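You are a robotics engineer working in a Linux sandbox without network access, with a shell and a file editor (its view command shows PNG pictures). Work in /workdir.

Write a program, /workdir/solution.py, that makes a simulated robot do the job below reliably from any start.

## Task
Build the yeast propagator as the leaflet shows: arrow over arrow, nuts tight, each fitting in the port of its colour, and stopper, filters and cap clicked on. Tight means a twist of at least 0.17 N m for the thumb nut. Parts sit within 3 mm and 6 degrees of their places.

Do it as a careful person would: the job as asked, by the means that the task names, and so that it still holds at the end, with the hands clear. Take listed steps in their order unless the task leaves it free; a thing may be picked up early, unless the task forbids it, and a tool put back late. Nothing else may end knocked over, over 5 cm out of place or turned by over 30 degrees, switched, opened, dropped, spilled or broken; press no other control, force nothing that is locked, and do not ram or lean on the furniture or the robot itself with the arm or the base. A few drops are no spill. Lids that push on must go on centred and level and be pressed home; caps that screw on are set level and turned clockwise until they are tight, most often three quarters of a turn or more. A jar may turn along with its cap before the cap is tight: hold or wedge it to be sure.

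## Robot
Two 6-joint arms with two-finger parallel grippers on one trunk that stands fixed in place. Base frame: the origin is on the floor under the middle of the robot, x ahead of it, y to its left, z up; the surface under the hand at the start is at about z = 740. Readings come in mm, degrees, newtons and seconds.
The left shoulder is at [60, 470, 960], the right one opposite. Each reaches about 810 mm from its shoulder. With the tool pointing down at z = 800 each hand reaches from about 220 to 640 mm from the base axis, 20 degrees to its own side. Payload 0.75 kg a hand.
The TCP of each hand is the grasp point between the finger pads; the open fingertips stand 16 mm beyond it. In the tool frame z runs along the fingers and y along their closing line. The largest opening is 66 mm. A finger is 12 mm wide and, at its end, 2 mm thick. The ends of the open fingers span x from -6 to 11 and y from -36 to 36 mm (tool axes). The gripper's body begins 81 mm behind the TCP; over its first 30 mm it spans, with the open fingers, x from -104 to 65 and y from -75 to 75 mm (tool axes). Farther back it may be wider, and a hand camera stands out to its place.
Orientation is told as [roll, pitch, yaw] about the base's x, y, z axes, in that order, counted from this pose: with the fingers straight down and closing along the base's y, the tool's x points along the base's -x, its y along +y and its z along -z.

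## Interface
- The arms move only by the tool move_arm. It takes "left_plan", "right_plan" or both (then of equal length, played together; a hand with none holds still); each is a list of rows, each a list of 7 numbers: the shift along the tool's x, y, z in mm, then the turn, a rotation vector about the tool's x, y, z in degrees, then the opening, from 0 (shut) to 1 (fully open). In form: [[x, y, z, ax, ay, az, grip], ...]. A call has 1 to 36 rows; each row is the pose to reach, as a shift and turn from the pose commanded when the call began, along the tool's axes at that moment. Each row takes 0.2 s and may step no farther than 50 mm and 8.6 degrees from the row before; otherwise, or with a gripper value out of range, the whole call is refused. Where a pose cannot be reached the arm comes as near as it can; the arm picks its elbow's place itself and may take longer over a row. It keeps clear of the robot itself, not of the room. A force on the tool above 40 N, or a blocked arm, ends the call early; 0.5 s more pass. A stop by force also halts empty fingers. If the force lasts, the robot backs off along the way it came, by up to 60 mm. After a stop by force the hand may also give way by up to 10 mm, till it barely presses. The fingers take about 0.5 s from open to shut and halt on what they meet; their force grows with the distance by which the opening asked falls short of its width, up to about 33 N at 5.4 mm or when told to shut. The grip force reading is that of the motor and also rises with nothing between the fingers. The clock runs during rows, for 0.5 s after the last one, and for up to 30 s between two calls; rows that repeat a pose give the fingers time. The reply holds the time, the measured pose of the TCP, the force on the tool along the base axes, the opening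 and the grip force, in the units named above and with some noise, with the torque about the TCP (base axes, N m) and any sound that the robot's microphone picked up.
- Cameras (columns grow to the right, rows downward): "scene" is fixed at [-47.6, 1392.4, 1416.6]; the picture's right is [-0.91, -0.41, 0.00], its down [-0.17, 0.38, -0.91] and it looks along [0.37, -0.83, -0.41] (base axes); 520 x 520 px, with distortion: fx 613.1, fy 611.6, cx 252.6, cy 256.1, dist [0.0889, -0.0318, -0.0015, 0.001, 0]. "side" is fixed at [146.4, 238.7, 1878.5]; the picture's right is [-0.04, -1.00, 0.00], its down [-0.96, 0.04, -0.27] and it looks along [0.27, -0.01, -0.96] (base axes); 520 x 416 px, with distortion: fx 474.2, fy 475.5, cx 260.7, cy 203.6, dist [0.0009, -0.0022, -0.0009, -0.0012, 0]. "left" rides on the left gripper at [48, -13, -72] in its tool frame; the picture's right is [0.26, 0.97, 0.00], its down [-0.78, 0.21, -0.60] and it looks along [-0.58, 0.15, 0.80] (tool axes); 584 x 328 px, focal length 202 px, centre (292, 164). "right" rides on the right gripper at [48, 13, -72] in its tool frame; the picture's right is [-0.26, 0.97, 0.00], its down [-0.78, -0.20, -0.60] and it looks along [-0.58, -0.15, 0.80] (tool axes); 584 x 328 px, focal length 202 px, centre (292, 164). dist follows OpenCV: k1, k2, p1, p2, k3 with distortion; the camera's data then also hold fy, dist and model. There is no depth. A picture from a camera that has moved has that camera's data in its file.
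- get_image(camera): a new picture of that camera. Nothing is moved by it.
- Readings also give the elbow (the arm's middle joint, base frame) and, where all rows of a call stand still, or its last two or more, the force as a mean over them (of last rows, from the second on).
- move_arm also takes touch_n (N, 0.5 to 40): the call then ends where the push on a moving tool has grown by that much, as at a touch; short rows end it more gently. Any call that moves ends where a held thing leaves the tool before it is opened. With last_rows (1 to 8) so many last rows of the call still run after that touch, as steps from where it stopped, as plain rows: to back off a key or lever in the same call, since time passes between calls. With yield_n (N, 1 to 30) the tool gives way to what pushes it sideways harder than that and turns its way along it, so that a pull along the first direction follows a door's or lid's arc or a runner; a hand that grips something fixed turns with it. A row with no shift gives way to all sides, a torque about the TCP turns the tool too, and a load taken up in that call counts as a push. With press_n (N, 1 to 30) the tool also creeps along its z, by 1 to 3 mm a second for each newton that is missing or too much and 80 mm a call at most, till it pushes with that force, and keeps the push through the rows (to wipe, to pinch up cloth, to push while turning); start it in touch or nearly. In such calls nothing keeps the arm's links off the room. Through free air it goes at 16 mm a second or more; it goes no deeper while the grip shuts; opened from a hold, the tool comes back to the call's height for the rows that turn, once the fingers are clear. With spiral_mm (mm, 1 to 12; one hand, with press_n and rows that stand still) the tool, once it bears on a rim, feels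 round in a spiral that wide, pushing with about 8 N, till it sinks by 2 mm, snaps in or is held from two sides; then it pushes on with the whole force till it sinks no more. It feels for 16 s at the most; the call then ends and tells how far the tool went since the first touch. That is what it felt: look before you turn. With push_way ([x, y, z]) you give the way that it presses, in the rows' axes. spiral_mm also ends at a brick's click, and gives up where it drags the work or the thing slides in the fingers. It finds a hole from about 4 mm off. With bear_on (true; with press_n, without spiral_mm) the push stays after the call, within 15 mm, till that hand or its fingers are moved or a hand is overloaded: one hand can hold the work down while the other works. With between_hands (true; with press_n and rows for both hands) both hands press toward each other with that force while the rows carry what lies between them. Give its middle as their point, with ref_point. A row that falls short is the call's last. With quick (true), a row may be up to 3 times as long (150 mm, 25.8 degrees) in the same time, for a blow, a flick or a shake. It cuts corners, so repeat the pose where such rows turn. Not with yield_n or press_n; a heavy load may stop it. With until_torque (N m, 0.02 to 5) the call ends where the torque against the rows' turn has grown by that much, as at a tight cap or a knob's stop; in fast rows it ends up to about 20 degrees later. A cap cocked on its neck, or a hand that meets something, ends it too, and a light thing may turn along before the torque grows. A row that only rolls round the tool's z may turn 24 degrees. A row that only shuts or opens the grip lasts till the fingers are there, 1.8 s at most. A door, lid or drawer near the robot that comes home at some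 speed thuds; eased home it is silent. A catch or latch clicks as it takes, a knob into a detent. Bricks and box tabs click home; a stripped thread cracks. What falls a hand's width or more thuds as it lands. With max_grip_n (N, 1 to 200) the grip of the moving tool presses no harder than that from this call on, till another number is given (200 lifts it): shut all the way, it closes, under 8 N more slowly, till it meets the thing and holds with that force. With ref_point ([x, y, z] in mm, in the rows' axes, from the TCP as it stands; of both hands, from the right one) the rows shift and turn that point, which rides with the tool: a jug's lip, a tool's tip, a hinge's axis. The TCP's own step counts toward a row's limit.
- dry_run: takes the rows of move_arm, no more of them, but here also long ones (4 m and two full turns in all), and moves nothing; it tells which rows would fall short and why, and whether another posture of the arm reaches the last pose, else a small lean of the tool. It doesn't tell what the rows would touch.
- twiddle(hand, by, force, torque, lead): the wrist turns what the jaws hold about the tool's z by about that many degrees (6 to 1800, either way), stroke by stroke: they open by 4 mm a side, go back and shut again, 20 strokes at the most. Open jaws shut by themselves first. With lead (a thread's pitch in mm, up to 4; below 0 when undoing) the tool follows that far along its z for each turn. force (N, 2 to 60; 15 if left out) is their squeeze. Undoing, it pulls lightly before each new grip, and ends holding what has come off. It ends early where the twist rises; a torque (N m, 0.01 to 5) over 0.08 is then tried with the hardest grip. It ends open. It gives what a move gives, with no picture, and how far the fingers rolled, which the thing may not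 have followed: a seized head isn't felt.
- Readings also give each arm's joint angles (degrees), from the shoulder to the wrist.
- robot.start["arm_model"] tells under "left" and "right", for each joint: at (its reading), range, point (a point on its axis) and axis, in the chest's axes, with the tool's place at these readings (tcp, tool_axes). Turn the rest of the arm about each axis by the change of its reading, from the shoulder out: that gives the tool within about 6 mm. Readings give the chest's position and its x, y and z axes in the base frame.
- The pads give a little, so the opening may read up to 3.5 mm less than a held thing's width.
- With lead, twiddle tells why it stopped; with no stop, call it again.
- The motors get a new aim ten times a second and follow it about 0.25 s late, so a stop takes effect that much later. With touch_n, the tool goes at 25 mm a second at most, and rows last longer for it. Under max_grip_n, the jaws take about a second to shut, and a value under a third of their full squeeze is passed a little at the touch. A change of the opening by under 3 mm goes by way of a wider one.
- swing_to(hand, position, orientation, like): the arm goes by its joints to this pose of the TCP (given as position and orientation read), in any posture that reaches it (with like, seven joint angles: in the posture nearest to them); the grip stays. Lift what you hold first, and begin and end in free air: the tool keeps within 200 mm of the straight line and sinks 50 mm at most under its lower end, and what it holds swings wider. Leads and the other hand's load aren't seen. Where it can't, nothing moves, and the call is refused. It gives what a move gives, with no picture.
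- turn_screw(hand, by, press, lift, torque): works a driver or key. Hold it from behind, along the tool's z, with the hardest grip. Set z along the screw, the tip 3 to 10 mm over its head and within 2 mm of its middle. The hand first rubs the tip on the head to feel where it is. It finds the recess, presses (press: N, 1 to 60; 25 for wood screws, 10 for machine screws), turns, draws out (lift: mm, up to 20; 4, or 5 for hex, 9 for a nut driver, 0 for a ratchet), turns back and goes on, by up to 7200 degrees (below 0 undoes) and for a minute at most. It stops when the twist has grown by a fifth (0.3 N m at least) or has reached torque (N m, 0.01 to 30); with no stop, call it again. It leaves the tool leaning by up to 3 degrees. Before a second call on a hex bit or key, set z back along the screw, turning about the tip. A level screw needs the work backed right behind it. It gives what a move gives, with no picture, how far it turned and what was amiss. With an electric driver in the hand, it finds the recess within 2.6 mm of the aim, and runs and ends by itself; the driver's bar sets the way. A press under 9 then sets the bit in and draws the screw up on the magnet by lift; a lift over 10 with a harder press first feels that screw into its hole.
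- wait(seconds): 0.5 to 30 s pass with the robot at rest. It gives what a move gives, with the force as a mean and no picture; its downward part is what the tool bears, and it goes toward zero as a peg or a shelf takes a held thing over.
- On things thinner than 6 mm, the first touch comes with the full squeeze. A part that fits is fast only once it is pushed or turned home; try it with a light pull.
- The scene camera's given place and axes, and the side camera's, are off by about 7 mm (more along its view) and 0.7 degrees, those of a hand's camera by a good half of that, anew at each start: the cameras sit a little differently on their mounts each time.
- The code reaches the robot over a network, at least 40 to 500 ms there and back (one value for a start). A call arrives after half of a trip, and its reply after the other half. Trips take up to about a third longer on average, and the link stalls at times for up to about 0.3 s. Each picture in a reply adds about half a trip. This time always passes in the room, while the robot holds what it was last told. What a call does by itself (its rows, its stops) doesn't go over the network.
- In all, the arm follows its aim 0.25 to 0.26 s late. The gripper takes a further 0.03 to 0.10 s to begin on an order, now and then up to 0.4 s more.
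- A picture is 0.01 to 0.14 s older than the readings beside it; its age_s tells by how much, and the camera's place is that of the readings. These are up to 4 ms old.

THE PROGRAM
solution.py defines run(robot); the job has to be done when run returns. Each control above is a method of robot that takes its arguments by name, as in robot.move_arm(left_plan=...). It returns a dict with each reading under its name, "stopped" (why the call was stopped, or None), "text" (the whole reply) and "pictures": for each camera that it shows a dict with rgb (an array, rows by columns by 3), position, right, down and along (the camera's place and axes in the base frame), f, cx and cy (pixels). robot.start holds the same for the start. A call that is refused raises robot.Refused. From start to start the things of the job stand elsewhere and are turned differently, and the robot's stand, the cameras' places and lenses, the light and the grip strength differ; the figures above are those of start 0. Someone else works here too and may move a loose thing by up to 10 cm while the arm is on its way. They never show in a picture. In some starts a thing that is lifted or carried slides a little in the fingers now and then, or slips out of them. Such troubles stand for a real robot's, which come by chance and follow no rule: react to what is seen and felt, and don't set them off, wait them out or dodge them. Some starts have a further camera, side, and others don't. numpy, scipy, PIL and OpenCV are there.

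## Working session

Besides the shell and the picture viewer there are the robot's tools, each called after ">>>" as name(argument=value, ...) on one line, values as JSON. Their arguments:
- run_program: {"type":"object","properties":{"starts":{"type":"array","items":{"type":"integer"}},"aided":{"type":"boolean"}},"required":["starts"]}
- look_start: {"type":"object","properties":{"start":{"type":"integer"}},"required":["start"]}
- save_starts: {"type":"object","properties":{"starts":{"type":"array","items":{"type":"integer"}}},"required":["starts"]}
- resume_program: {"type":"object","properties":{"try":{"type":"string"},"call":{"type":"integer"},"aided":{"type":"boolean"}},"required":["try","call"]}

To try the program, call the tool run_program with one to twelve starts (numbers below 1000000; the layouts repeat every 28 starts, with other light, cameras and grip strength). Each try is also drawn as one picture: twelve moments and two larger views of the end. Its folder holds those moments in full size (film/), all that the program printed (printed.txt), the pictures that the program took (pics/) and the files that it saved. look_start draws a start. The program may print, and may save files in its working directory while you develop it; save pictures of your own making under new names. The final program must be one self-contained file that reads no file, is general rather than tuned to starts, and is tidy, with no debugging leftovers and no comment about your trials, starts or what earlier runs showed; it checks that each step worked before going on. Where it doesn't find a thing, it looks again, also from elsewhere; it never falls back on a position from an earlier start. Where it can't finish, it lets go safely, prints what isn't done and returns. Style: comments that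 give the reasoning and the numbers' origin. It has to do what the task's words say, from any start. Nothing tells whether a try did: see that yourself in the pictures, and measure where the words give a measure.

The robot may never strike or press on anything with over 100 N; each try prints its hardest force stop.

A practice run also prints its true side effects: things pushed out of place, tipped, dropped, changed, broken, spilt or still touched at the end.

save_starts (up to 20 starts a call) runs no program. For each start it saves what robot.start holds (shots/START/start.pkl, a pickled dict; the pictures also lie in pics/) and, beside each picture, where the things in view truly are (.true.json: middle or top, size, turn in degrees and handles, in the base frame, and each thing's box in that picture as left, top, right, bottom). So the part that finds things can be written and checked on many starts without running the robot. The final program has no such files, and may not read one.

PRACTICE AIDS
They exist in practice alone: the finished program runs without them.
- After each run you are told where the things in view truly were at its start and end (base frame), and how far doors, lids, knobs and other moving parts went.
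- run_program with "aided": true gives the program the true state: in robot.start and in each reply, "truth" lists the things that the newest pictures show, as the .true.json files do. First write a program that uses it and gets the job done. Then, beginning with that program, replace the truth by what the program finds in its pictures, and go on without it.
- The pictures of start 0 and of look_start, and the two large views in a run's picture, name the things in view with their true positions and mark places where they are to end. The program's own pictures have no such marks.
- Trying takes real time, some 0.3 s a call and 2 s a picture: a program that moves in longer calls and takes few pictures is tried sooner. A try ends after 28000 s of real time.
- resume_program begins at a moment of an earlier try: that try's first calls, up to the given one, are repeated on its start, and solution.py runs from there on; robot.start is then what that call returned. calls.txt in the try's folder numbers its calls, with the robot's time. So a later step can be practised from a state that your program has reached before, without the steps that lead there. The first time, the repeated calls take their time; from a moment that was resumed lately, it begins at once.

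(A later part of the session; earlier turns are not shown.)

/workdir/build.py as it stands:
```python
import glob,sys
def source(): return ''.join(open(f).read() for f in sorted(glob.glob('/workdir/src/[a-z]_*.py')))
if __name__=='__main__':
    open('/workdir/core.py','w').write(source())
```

```bash
cd /workdir && ls && wc -l src/*.py dv.py tools.py lay.py base.py build.py && cat src/a_geometry.py src/b_shapes.py
```

```text
arm1.pkl
arm1.py
ba1.pkl
ba1.py
base.py
blobs0.py
build.py
core.py
dv.py
ef.py
kin.py
lay.py
pics
prof.py
runs
shots
solution.py
src
start0
t1.py
tools.py
tube.py
v
  115 src/a_geometry.py
  131 src/b_shapes.py
  253 src/c_estimate.py
   59 src/d_eye.py
  225 src/e_find.py
   42 dv.py
   33 tools.py
   18 lay.py
   74 base.py
    4 build.py
  954 total
"""Builds the yeast propagator of the leaflet with two soft arms and their hand cameras.

The arms' readings are off by several degrees, while the fits leave half a millimetre. So the
program first calibrates each arm against the parts themselves, and then keeps one estimate of
arms and parts that every further picture refines. Lengths are in mm, angles in degrees.
"""
import itertools

import cv2
import numpy as np
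from scipy.optimize import least_squares
from scipy.spatial import ConvexHull
from scipy.spatial.transform import Rotation

TABLE = 740.0
RAD = np.pi / 180
X, Y, Z = np.eye(3)
norm = np.linalg.norm


class Trouble(Exception):
    """A step did not work out; the text tells how."""


# ---------------------------------------------------------------------------- poses

def pose(at=(0, 0, 0), turn=(0, 0, 0)):
    """A 4 x 4 pose from a place and a rotation vector."""
    T = np.eye(4)
    T[:3, :3] = cv2.Rodrigues(np.asarray(turn, float) * RAD)[0]
    T[:3, 3] = at
    return T


def spin(axis, angle):
    return pose(turn=axis * angle)


def inverse(T):
    out = np.eye(4)
    out[:3, :3] = T[:3, :3].T
    out[:3, 3] = -T[:3, 3] @ T[:3, :3]
    return out


def carry(T, points):
    return np.asarray(points, float) @ T[:3, :3].T + T[:3, 3]


def turn_of(T):
    return Rotation.from_matrix(T[:3, :3]).as_rotvec(degrees=True)


def placed(T, at):
    out = T.copy()
    out[:3, 3] = at
    return out


def shifted(T, by):
    return placed(T, T[:3, 3] + by)


def bearing(v):
    return np.arctan2(v[1], v[0]) / RAD


def polar(radius, angle, z=0.0):
    angle = np.asarray(angle, float) * RAD
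    return np.stack(np.broadcast_arrays(radius * np.cos(angle), radius * np.sin(angle), z), -1)


def wrap(angle, period=360):
    return (angle + period / 2) % period - period / 2


def lean(T):
    """Angle between a pose's z axis and the vertical."""
    return np.arccos(np.clip(T[2, 2], -1, 1)) / RAD


# ---------------------------------------------------------------------------- kinematics

DOWN = spin(Y, 180)                    # the tool's orientation that reads [0, 0, 0]
UPPER_ARM = np.array([59.55, 0, 300])  # link lengths, from the joints' places in arm_model
FOREARM = 300.0
HAND = 199.8
LOWEST = np.array([-175, -104, 2, -175, -105, -175.])
HIGHEST = np.array([175, 70, 178, 175, 126, 175.])


def forward(q):
    """Tool pose, joint axes and points on them for joint angles q, seen from the shoulder."""
    T, axes, points = np.eye(4), [], []
    links = (0 * Z, UPPER_ARM, FOREARM * Z, 0 * Z, 0 * Z, 0 * Z)
    for axis, angle, link in zip((Z, Y, Y, Z, Y, Z), q, (0 * Z,) + links):
        T = T @ pose(link, axis * angle)
        axes.append(T[:3, :3] @ axis)
        points.append(T[:3, 3])
    return T @ pose(HAND * Z), np.array(axes), np.array(points)


def backward(T):
    """Joint angles for a tool pose seen from the shoulder, and the reach that is left over."""
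    wrist = T[:3, 3] - HAND * T[:3, 2]
    upper, far = norm(UPPER_ARM), norm(wrist)
    crook = np.arctan2(UPPER_ARM[0], UPPER_ARM[2])
    bend = np.arccos(np.clip((far ** 2 - upper ** 2 - FOREARM ** 2) / (2 * upper * FOREARM), -1, 1))
    shoulder = (np.arctan2(norm(wrist[:2]), wrist[2]) - crook
                - np.arctan2(FOREARM * np.sin(bend), upper + FOREARM * np.cos(bend)))
    q = [bearing(wrist), shoulder / RAD, (bend + crook) / RAD]
    rest = inverse(spin(Z, q[0]) @ spin(Y, q[1] + q[2])) @ T
    side = 1 if rest[0, 2] >= 0 else -1     # keeps the forearm's roll within 90 degrees
    q += [bearing(side * rest[:2, 2]), side * lean(rest), bearing(side * rest[2, :2] * (-1, 1))]
    return np.array(q), upper + FOREARM - far


# ---------------------------------------------------------------------------- shapes

def tube(radius, low, high, edges='', bore=0.0, at=(0, 0)):
    """An upright tube. Its edges that show in pictures: top, bottom, inner top, sides."""
    return (at[0], at[1], bore, radius, low, high), edges


def block(low, high, turn=0.0):
    return carry(spin(Z, turn), list(itertools.product(*zip(low, high))))


class Shape:
    """Tubes and convex blocks that hide what lies behind them, and edges to fit to pictures."""
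    GAP = 0.75      # spacing of the points on the edges

    def __init__(self, tubes=(), blocks=(), lines=(), clear=False):
        self.tubes = np.array([t for t, _ in tubes], float).reshape(-1, 6)
        self.planes = [np.unique(ConvexHull(b).equations.round(5), axis=0) for b in blocks]
        self.clear = clear
        rows = []       # point, tangent, count along the edge, signed radius on a side, edge number
        for (x, y, bore, radius, low, high), edges in tubes:
            centre = np.array([x, y, 0])
            for mark, r, z in (('t', radius, high), ('b', radius, low), ('i', bore, high)):
                if mark in edges:
                    a = np.linspace(0, 360, int(2 * np.pi * r / self.GAP), endpoint=False)
                    self._edge(rows, centre + polar(r, a, z), polar(1, a + 90))
            for r in (radius, -radius) if 's' in edges else ():
                self._edge(rows, self._between(centre + low * Z, centre + high * Z), Z, r)
        for a, b in np.array(lines, float).reshape(-1, 2, 3):
            self._edge(rows, self._between(a, b), (b - a) / norm(b - a))
        self.edges = np.vstack(rows) if rows else np.zeros((0, 9))
        skin = [np.array([x, y, 0]) + polar(radius, np.linspace(0, 360, 8 + int(radius * 1.3)), z)
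                for x, y, _, radius, low, high in self.tubes
                for z in np.linspace(low, high, 2 + int((high - low) / 8))]
        for b in blocks:
            hull = ConvexHull(b)
            skin += [np.linspace(b[i], b[j], 2 + int(norm(b[i] - b[j]) / 6))
                     for face in hull.simplices for i, j in itertools.combinations(face, 2)]
        self.skin = np.unique(np.vstack(skin).round(1), axis=0)
        self.middle = (self.skin.min(0) + self.skin.max(0)) / 2
        self.size = norm(self.skin - self.middle, axis=1).max()

    def _between(self, a, b):
        """Points along a straight edge, short of its corners."""
        step = (b - a) / norm(b - a)
        return a + np.arange(1, norm(b - a) - 0.99, self.GAP)[:, None] * step

    @staticmethod
    def _edge(rows, points, tangent, side=0.0):
        part = np.zeros((len(points), 9))
        part[:, :3], part[:, 3:6], part[:, 6] = points, tangent, np.arange(len(points))
        part[:, 7:] = side, len(rows)
        rows.append(part)

    def outline(self, eye, gap):
        """Edge points about gap apart, as seen from eye, with their tangents and edge numbers."""
        rows = self.edges[self.edges[:, 6] % max(1, round(gap / self.GAP)) == 0]
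        away = eye[:2] - rows[:, :2]
        far = norm(away, axis=1) + 1e-9
        angle = np.arctan2(away[:, 1], away[:, 0]) + np.arccos(np.clip(rows[:, 7] / far, -1, 1))
        points = rows[:, :3] + polar(rows[:, 7], angle / RAD)
        keep = far > 1.5 * abs(rows[:, 7])
        return points[keep], rows[keep, 3:6], rows[keep, 8]

    def hides(self, eye, points, margin):
        """Which points lie behind the shape, grown by margin, as seen from eye."""
        rays = points - eye
        hidden = np.zeros(len(points), bool)
        if len(self.tubes) and not self.clear:
            x, y, bore, radius, low, high = self.tubes.T
            rise = rays[:, 2:] + 1e-9
            ends = np.clip([(low - margin - eye[2]) / rise, (high + margin - eye[2]) / rise], 0, 1)
            first, last = ends.min(0), ends.max(0)
            x, y = eye[0] - x, eye[1] - y
            a = (rays[:, :2] ** 2).sum(1, keepdims=True) + 1e-9
            b = rays[:, :1] * x + rays[:, 1:2] * y
            nearest, at_first, at_last = (a * t * t + 2 * b * t + x * x + y * y
                                          for t in (np.clip(-b / a, first, last), first, last))
            in_bore = (bore > 0) & (np.maximum(at_first, at_last) < (bore - margin) ** 2)
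            hidden |= ((last > first) & (nearest < (radius + margin) ** 2) & ~in_bore).any(1)
        for planes in self.planes:
            rate = rays @ planes[:, :3].T + 1e-12
            cross = (margin - planes[:, :3] @ eye - planes[:, 3]) / rate
            hidden |= (np.where(rate < 0, cross, 0).max(1).clip(0)
                       < np.where(rate > 0, cross, 1).min(1).clip(None, 1))
        return hidden

    def gaps(self, points):
        """Distances of points from the blocks, too small rather than too large."""
        return np.min([(points @ p[:, :3].T + p[:, 3]).max(1) for p in self.planes], axis=0)


# All sizes are measured in close-ups. Each part's origin is the middle of its lowest face; the x
# axes of stand and head plate point away from their arrows.
STUDS = polar(83.1, [0, 125, -125])
PORTS = {colour: polar(43.1, angle) for colour, angle in dict(
    red=30, white=90, black=150, yellow=-150, green=-90, blue=-30).items()}
SLOTS = ('acidity probe', 'oxygen probe', 'temperature probe', 'air pipe', 'sample pipe', 'condenser')
SLOT_PITCH = 46.0
RACK_TOP = 108.0

STAND = Shape([tube(100, 0, 31, 'b'), tube(97, 31, 34), tube(72, 34, 44, 'bi', bore=66)]
              + [tube(5, 34, 139.5, 's', at=s) for s in STUDS]
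              + [tube(2.9, 139.5, 161, 's', at=s) for s in STUDS])
VESSEL = Shape([tube(65, 0, 100, 'bs', bore=62), tube(69, 100, 105, 'ti', bore=62)], clear=True)
CAGE = Shape([tube(60, 0, 4, 'ti', bore=52), tube(7.5, 0, 12), tube(4, 12, 76, 's')],
             [block((48, -1, 4), (60, 1, 85), a) for a in (45, 135, 225, 315)])
IMPELLER = Shape([tube(9, 0, 28, 'ti', bore=4.5), tube(25, 0, 1, bore=24)])
GASKET = Shape([tube(69, 0, 12, 'tbi', bore=57)])
PLATE = Shape([tube(96, 0, 6.2, 'tb'), tube(14, 6.2, 28, 'tis', bore=8.2)]
              + [tube(11.4, 6.2, 14, 'tb', bore=6, at=p) for p in PORTS.values()]
              + [tube(3.5, 6, 6.2, 't', at=s) for s in STUDS])
NUT = Shape([tube(8, 0, 7), tube(12.5, 7, 24, 'tbs')])
PROBE = Shape([tube(6, 0, 95, 's'), tube(9, 95, 125, 'tbs'), tube(5, 125, 135, 'ts')])
PIPE = Shape([tube(3, 0, 76, 's'), tube(6, 83, 98, 's'), tube(9, 98, 120, 'tbs'), tube(4, 120, 131, 'ts')])
CONDENSER = Shape([tube(8, 0, 22, 's'), tube(13, 22, 66, 's'), tube(13, 66, 72, 'tb'), tube(4, 72, 83, 'ts')])
STOPPER = Shape([tube(6, 0, 12, 's'), tube(9, 12, 26, 'tbs')])
EXHAUST_FILTER = Shape([tube(9, 0, 11), tube(20, 11, 20, 'tbs'), tube(3.5, 20, 29, 'ts')])
AIR_FILTER = Shape([tube(9, 0, 14), tube(15, 14, 23, 'tbs'), tube(3.5, 23, 31, 'ts')])
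CAP = Shape([tube(8.3, 0, 18, 'tbs')])
RACK = Shape(blocks=[block((-25, -15, 95), (255, 15, RACK_TOP)), block((-30, -30, 0), (260, 30, 8))]
             + [block((x, -15, 8), (x + 10, 15, 95)) for x in (-25, 245)])

# The gripper in the tool's axes. A finger is a wedge whose inner face is y = 0 at its tip.
FINGER = np.array([(x, y, z) for xs, ys, z in (((-1, 10), (0, 2.5), 16), ((-19, 31), (4, 28), -57),
                                                ((-19, 31), (4, 36), -81)) for x in xs for y in ys])
FINGERS = {1: Shape(blocks=[FINGER]), -1: Shape(blocks=[FINGER * (1, -1, 1)])}
PALM = Shape(blocks=[block((-28, -75, -115), (32, 75, -78)), block((-30, -32, -240), (30, 32, -115)),
                     block((-111, -22, -138), (-28, 22, -90))])
```

```bash
cd /workdir && cat src/c_estimate.py src/d_eye.py
```

```text
# ---------------------------------------------------------------------------- the estimate

def spread(lean=0.0, yaw=0.0, across=0.0, along=0.0):
    """Standard deviations of a frame's turns and shifts, about and along its own axes."""
    return np.array([lean, lean, yaw, across, across, along], float)


class World:
    """All frames, with one covariance over the six corrections that each of them may get."""

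    def __init__(self):
        self.frames, self.things, self.arms = [], [], []
        self.cov = np.zeros((0, 0))

    def absorb(self, effect, information, pull):
        """Kalman step for a measurement of effect @ corrections, given by its normal equations."""
        link = self.cov @ effect.T
        gain = link @ np.linalg.inv(np.eye(6) + information @ effect @ link)
        self.cov -= gain @ information @ link.T
        self.cov = (self.cov + self.cov.T) / 2
        for frame, step in zip(self.frames, (gain @ pull).reshape(-1, 6)):
            frame.nudge(step)


class Frame:
    """An uncertain pose relative to a parent frame, or to the robot's base."""

    def __init__(self, world, parent, local, sigma):
        self.world, self.parent, self.local = world, parent, local
        self.rows = slice(len(world.cov), len(world.cov) + 6)
        world.frames.append(self)
        world.cov = np.pad(world.cov, (0, 6))
        self.doubt(sigma)

    @property
    def pose(self):
        return self.local if self.parent is None else self.parent.pose @ self.local

    def doubt(self, sigma, keep=1.0):
        """Adds uncertainty; keep is the share of the former error that lasts."""
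        cov = self.world.cov
        cov[self.rows] *= keep
        cov[:, self.rows] *= keep
        cov[self.rows, self.rows] += np.diag(np.square(sigma))

    def attach(self, parent, sigma, at=None):
        """Hangs the frame on another parent, at a pose in the base frame or where it is."""
        at = self.pose if at is None else at
        self.parent = parent
        self.local = at if parent is None else inverse(parent.pose) @ at
        self.doubt(sigma, keep=0)

    def nudge(self, step):
        self.local = self.local @ pose(step[3:], step[:3])

    def motions(self, point):
        """Turn and shift of a point that rides on this frame, for each of its own corrections."""
        T = self.pose
        axes = T[:3, :3].T
        return np.block([[axes.T, np.zeros((3, 3))], [np.cross(axes, point - T[:3, 3]).T * RAD, axes.T]])

    def effect(self, point):
        """The same for all corrections in the world, through the chain of parents."""
        out = np.zeros((6, len(self.world.cov))) if self.parent is None else self.parent.effect(point)
        out[:, self.rows] = self.motions(point)
        return out


class Chain(Frame):
    """An arm from shoulder to tool. Its six corrections are the offsets of the joints' readings."""

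    def __init__(self, world, parent, sigma):
        super().__init__(world, parent, np.eye(4), sigma)
        self.offsets = np.zeros(6)
        self.read(np.zeros(6))

    def read(self, q):
        self.q = q
        self.local, self.axes, self.points = forward(q + self.offsets)

    def nudge(self, step):
        self.offsets = self.offsets + step
        self.read(self.q)

    def motions(self, point):
        T = self.parent.pose
        axes = self.axes @ T[:3, :3].T
        return np.vstack([axes.T, np.cross(axes, point - carry(T, self.points)).T * RAD])


class Thing(Frame):
    def __init__(self, world, name, shape, parent, local, sigma):
        super().__init__(world, parent, local, sigma)
        self.name, self.shape = name, shape
        world.things.append(self)

    @property
    def middle(self):
        return carry(self.pose, self.shape.middle)


# ---------------------------------------------------------------------------- pictures

class View:
    """One picture of a hand camera, with the readings of both arms at that moment."""
    STEP = 0.5      # px between the samples across an edge
    SAMPLES = np.random.default_rng(0).normal(size=(6, 700))

    def __init__(self, arm, picture):
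        self.arm, self.world = arm, arm.world
        self.rgb, self.f = picture['rgb'], picture['f']
        self.centre = np.array([picture['cx'], picture['cy']]) - 0.5    # pixel 0 spans 0 to 1
        self.limits = np.array(self.rgb.shape[1::-1]) - 1
        self.readings = [(a, a.chain.q, a.width) for a in self.world.arms]

    def recall(self):
        for arm, q, width in self.readings:
            arm.read(q, width)

    def balanced(self, blur=0.6):
        """The picture with its colour cast taken out, scaled so that the table's brightness is 1."""
        return cv2.GaussianBlur(self.rgb * self.arm.gains.astype(np.float32), (0, 0), blur)

    def pixels(self, points, camera):
        p = carry(inverse(camera), points)
        return p[..., :2] / np.maximum(p[..., 2:], 1e-3) * self.f + self.centre

    def shows(self, pixels, border=3):
        return ((pixels > border) & (pixels < self.limits - border)).all(-1)

    def unhidden(self, points, eye, things, own=None):
        """Which points neither a thing nor a gripper hides."""
        solids = [(t.shape, t.pose, -0.3 if t is own else 0.0) for t in things]
        solids += [(shape, T, 1.2 if arm is self.arm else 3.0) for arm in self.world.arms
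                   for shape, T in arm.gripper(arm.tool.pose, arm.width)]
        rays = points - eye
        lengths = norm(rays, axis=1)
        seen = np.ones(len(points), bool)
        for shape, T, margin in solids:
            centre = carry(T, shape.middle) - eye
            along = (rays @ centre / lengths).clip(0, lengths)
            near = seen & (centre @ centre - 2 * along * (rays @ centre / lengths) + along ** 2
                           < (shape.size + 4) ** 2)
            if near.any():
                back = inverse(T)
                seen[near] = ~shape.hides(carry(back, eye), carry(back, points[near]), margin)
        return seen

    def edge_points(self, thing, T, camera):
        """For the thing at pose T: pixels of its visible edges, their normals, and how far each
        moves along its normal when the thing turns about its middle or shifts."""
        eye, middle = camera[:3, 3], carry(T, thing.shape.middle)
        gap = max(2.5 * norm(middle - eye) / self.f, thing.shape.size / 30)
        points, tangents, numbers = thing.shape.outline(carry(inverse(T), eye), gap)
        tangents = tangents @ T[:3, :3].T
        seen = self.shows(self.pixels(carry(T, points), camera))
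        if seen.any():
            former, thing.local = thing.local, thing.local @ inverse(thing.pose) @ T
            seen[seen] = self.unhidden(carry(T, points[seen]), eye, self.world.things, thing)
            thing.local = former
        points, tangents = carry(T, points[seen]), tangents[seen]
        pixels = self.pixels(points, camera)
        slopes = np.stack([self.pixels(points + 0.1 * e, camera) - pixels for e in (X, Y, Z)], -1) * 10
        normals = np.einsum('nij,nj->ni', slopes, tangents)[:, ::-1] * (1, -1)
        normals /= norm(normals, axis=1, keepdims=True) + 1e-9
        shift = np.einsum('ni,nij->nj', normals, slopes)
        return pixels, normals, np.hstack([np.cross(points - middle, shift) * RAD, shift]), numbers[seen]

    def edges_across(self, image, pixels, normals, reach):
        """Along each normal: offsets, how surely an edge lies there (0 to 1), and its exact offset."""
        offsets = np.arange(-reach - 1, reach + 1.1, self.STEP)
        colours = 0
        for aside in (-1, 0, 1):
            p = (pixels + aside * normals[:, ::-1] * (1, -1))[:, None] + offsets[:, None] * normals[:, None]
            colours += cv2.remap(image, p.astype(np.float32), None, cv2.INTER_LINEAR,
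                                 borderMode=cv2.BORDER_REPLICATE) / 3
        change = colours[:, 3:] - colours[:, :-3]
        grey = change.mean(-1, keepdims=True)
        # Shading changes the brightness and hardly the hue, so a change of hue counts more.
        slope = np.sqrt(grey[..., 0] ** 2 + 3 * ((change - grey) ** 2).sum(-1))
        before, here, after = slope[:, :-2], slope[:, 1:-1], slope[:, 2:]
        offsets = offsets[1:-4] + 1.5 * self.STEP
        contrast = here / (colours[:, 2:-3].mean(-1) + 0.3)
        sure = np.where((here > before) & (here >= after), contrast ** 2 / (contrast ** 2 + 0.035 ** 2), 0)
        exact = offsets + self.STEP * np.clip((before - after) / (2 * (before + after) - 4 * here - 1e-9), -1, 1)
        return offsets, sure.astype(np.float32), exact, contrast

    def best_guess(self, image, pixels, normals, moves, cov):
        """Tries poses all over the uncertainty, since the nearest edges may be the wrong ones."""
        values, vectors = np.linalg.eigh(cov)
        root = vectors * np.sqrt(values.clip(0))
        moves = moves @ root
        sigma = np.percentile(norm(moves, axis=1), 90)
        if sigma < 0.5:
            return np.zeros(6)
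        offsets, sure, _, _ = self.edges_across(image, pixels, normals, min(3 * sigma + 2, 40) // 1)
        best, width = np.zeros(6), 1.4
        rows = np.arange(len(pixels))[:, None]
        while width * sigma > 0.4:
            blur = max(0.6, 0.2 * width * sigma) / self.STEP
            near = (cv2.GaussianBlur(sure, (0, 1), blur) * blur * 2.5).clip(0, 1)
            tries = best[:, None] + width * self.SAMPLES
            columns = np.rint((moves @ tries - offsets[0]) / self.STEP).astype(int)
            score = near[rows, columns.clip(0, len(offsets) - 1)].mean(0) - 0.004 * (tries ** 2).sum(0)
            best, width = tries[:, score.argmax()], width * 0.35
        return root @ best

    def fit(self, thing, image):
        """Fits a thing's edges and, where they match, lets the estimate learn from it. Gives the
        share of its edges that were found, or None where too little of it is in view."""
        camera, start, middle = self.arm.camera.pose, thing.pose, thing.middle
        effect = thing.effect(middle) - self.arm.camera.effect(middle)
        cov = effect @ self.world.cov @ effect.T
        step = np.zeros(6)
        for stage, tolerance in enumerate((None, 1.2, 0.8)):
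            T = pose(middle + step[3:], step[:3]) @ shifted(start, -middle)
            pixels, normals, moves, numbers = self.edge_points(thing, T, camera)
            if len(pixels) < 12:
                return None
            if stage == 0:
                step = self.best_guess(image, pixels, normals, moves, cov)
                continue
            offsets, sure, exact, contrast = self.edges_across(image, pixels, normals, 3)
            pick = (np.sqrt(contrast) * (sure > 0) * np.exp(-0.5 * (exact / tolerance) ** 2)).argmax(1)
            sure, found = (a[np.arange(len(pick)), pick] for a in (sure, exact))
            found, moves_before = found + moves @ step, step
            # Neighbouring points share their errors, so a thing counts as 40 points of 0.35 px at most.
            worth = min(0.5, 40 / len(pixels)) / 0.35 ** 2
            for _ in range(4):
                miss = found - moves @ step
                weights = sure / (1 + (miss / (0.6 * tolerance)) ** 2) ** 2
                information, pull = worth * (moves.T * weights) @ moves, worth * moves.T @ (weights * found)
                step = np.linalg.solve(np.eye(6) + cov @ information, cov @ pull)
        share = np.mean(sure * (abs(miss) < 1.0))
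        self.last = thing, pixels, normals, found - moves @ moves_before, miss, sure, numbers, moves, step
        if share > MATCH:
            self.world.absorb(effect, information, pull)
        return share

    def study(self, things=None):
        """Fits the things in view, the largest in the picture first. Gives their shares."""
        camera, image = self.arm.camera.pose, self.balanced()
        sizes = {}
        for thing in self.world.things if things is None else things:
            ray = thing.middle - camera[:3, 3]
            if len(thing.shape.edges) and norm(ray) < 420 + thing.shape.size and ray @ camera[:3, 2] > 0:
                sizes[thing] = thing.shape.size / norm(ray)
        return {thing: self.fit(thing, image) for thing in sorted(sizes, key=sizes.get, reverse=True)}


MATCH = 0.42    # share of a thing's edges that must be found; on the bare table it is about 0.1


# ---------------------------------------------------------------------------- an arm's readings

class Limb:
    """Where an arm truly is: its readings, corrected by what the pictures have taught."""
    SLACK = spread(0.06, 0.06, 0.3, 0.3)    # what joint offsets and camera mount leave unexplained

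    def __init__(self, world, side, start):
        self.world, self.side = world, side
        sign = 1 if side == 'left' else -1
        self.shoulder = np.array(start['chest position']).round() + start['arm_model'][side]['point'][1]
        self.base = Frame(world, None, pose(self.shoulder), spread(0.15, 0.15, 6, 10))
        self.chain = Chain(world, self.base, (1.5, 1.5, 1.5, 4, 4, 5))
        self.tool = Frame(world, self.chain, np.eye(4), self.SLACK)
        # The camera's given place, less a small offset of its own, is a reading of the tool's pose.
        read, seen = self.reading(start), self.camera_reading(start['pictures'][side])
        self.mount = placed(inverse(read) @ seen, (48.35, -12.8 * sign, -72.4))
        self.camera_offset = (seen - read @ self.mount)[:3, 3]
        self.camera = Frame(world, self.tool, self.mount, spread(0.4, 0.4, 3, 4))
        self.gains = np.ones(3)
        self.note(start)
        world.arms.append(self)

    def reading(self, reply):
        T = pose(reply[self.side + '_position'])
        T[:3, :3] = Rotation.from_euler('xyz', reply[self.side + '_orientation'], degrees=True).as_matrix()
        return T @ DOWN

    @staticmethod
    def camera_reading(picture):
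        u, _, v = np.linalg.svd(np.transpose([picture['right'], picture['down'], picture['along']]))
        T = pose(picture['position'])
        T[:3, :3] = u @ v
        return T

    def joints(self, reading):
        return backward(shifted(reading, -self.shoulder))[0]

    def note(self, reply):
        self.read(self.joints(self.reading(reply)), reply[self.side + '_grip_width'])

    def read(self, q, width):
        """Takes new readings. What was learnt about the slack fades as the joints turn."""
        keep = np.exp(-max(0, norm(q - self.chain.q) - 0.1) / 25)
        self.tool.local = pose(keep * self.tool.local[:3, 3], keep * turn_of(self.tool.local))
        self.tool.doubt(self.SLACK * np.sqrt(1 - keep ** 2), keep)
        self.chain.read(q)
        self.width = width

    def view(self, picture):
        reading = shifted(self.camera_reading(picture), -self.camera_offset) @ inverse(self.mount)
        self.read(self.joints(reading), self.width)
        return View(self, picture)

    @staticmethod
    def gripper(T, width):
        """The gripper's solids at tool pose T."""
        return [(PALM, T)] + [(FINGERS[s], T @ pose(s * width / 2 * Y)) for s in FINGERS]
```

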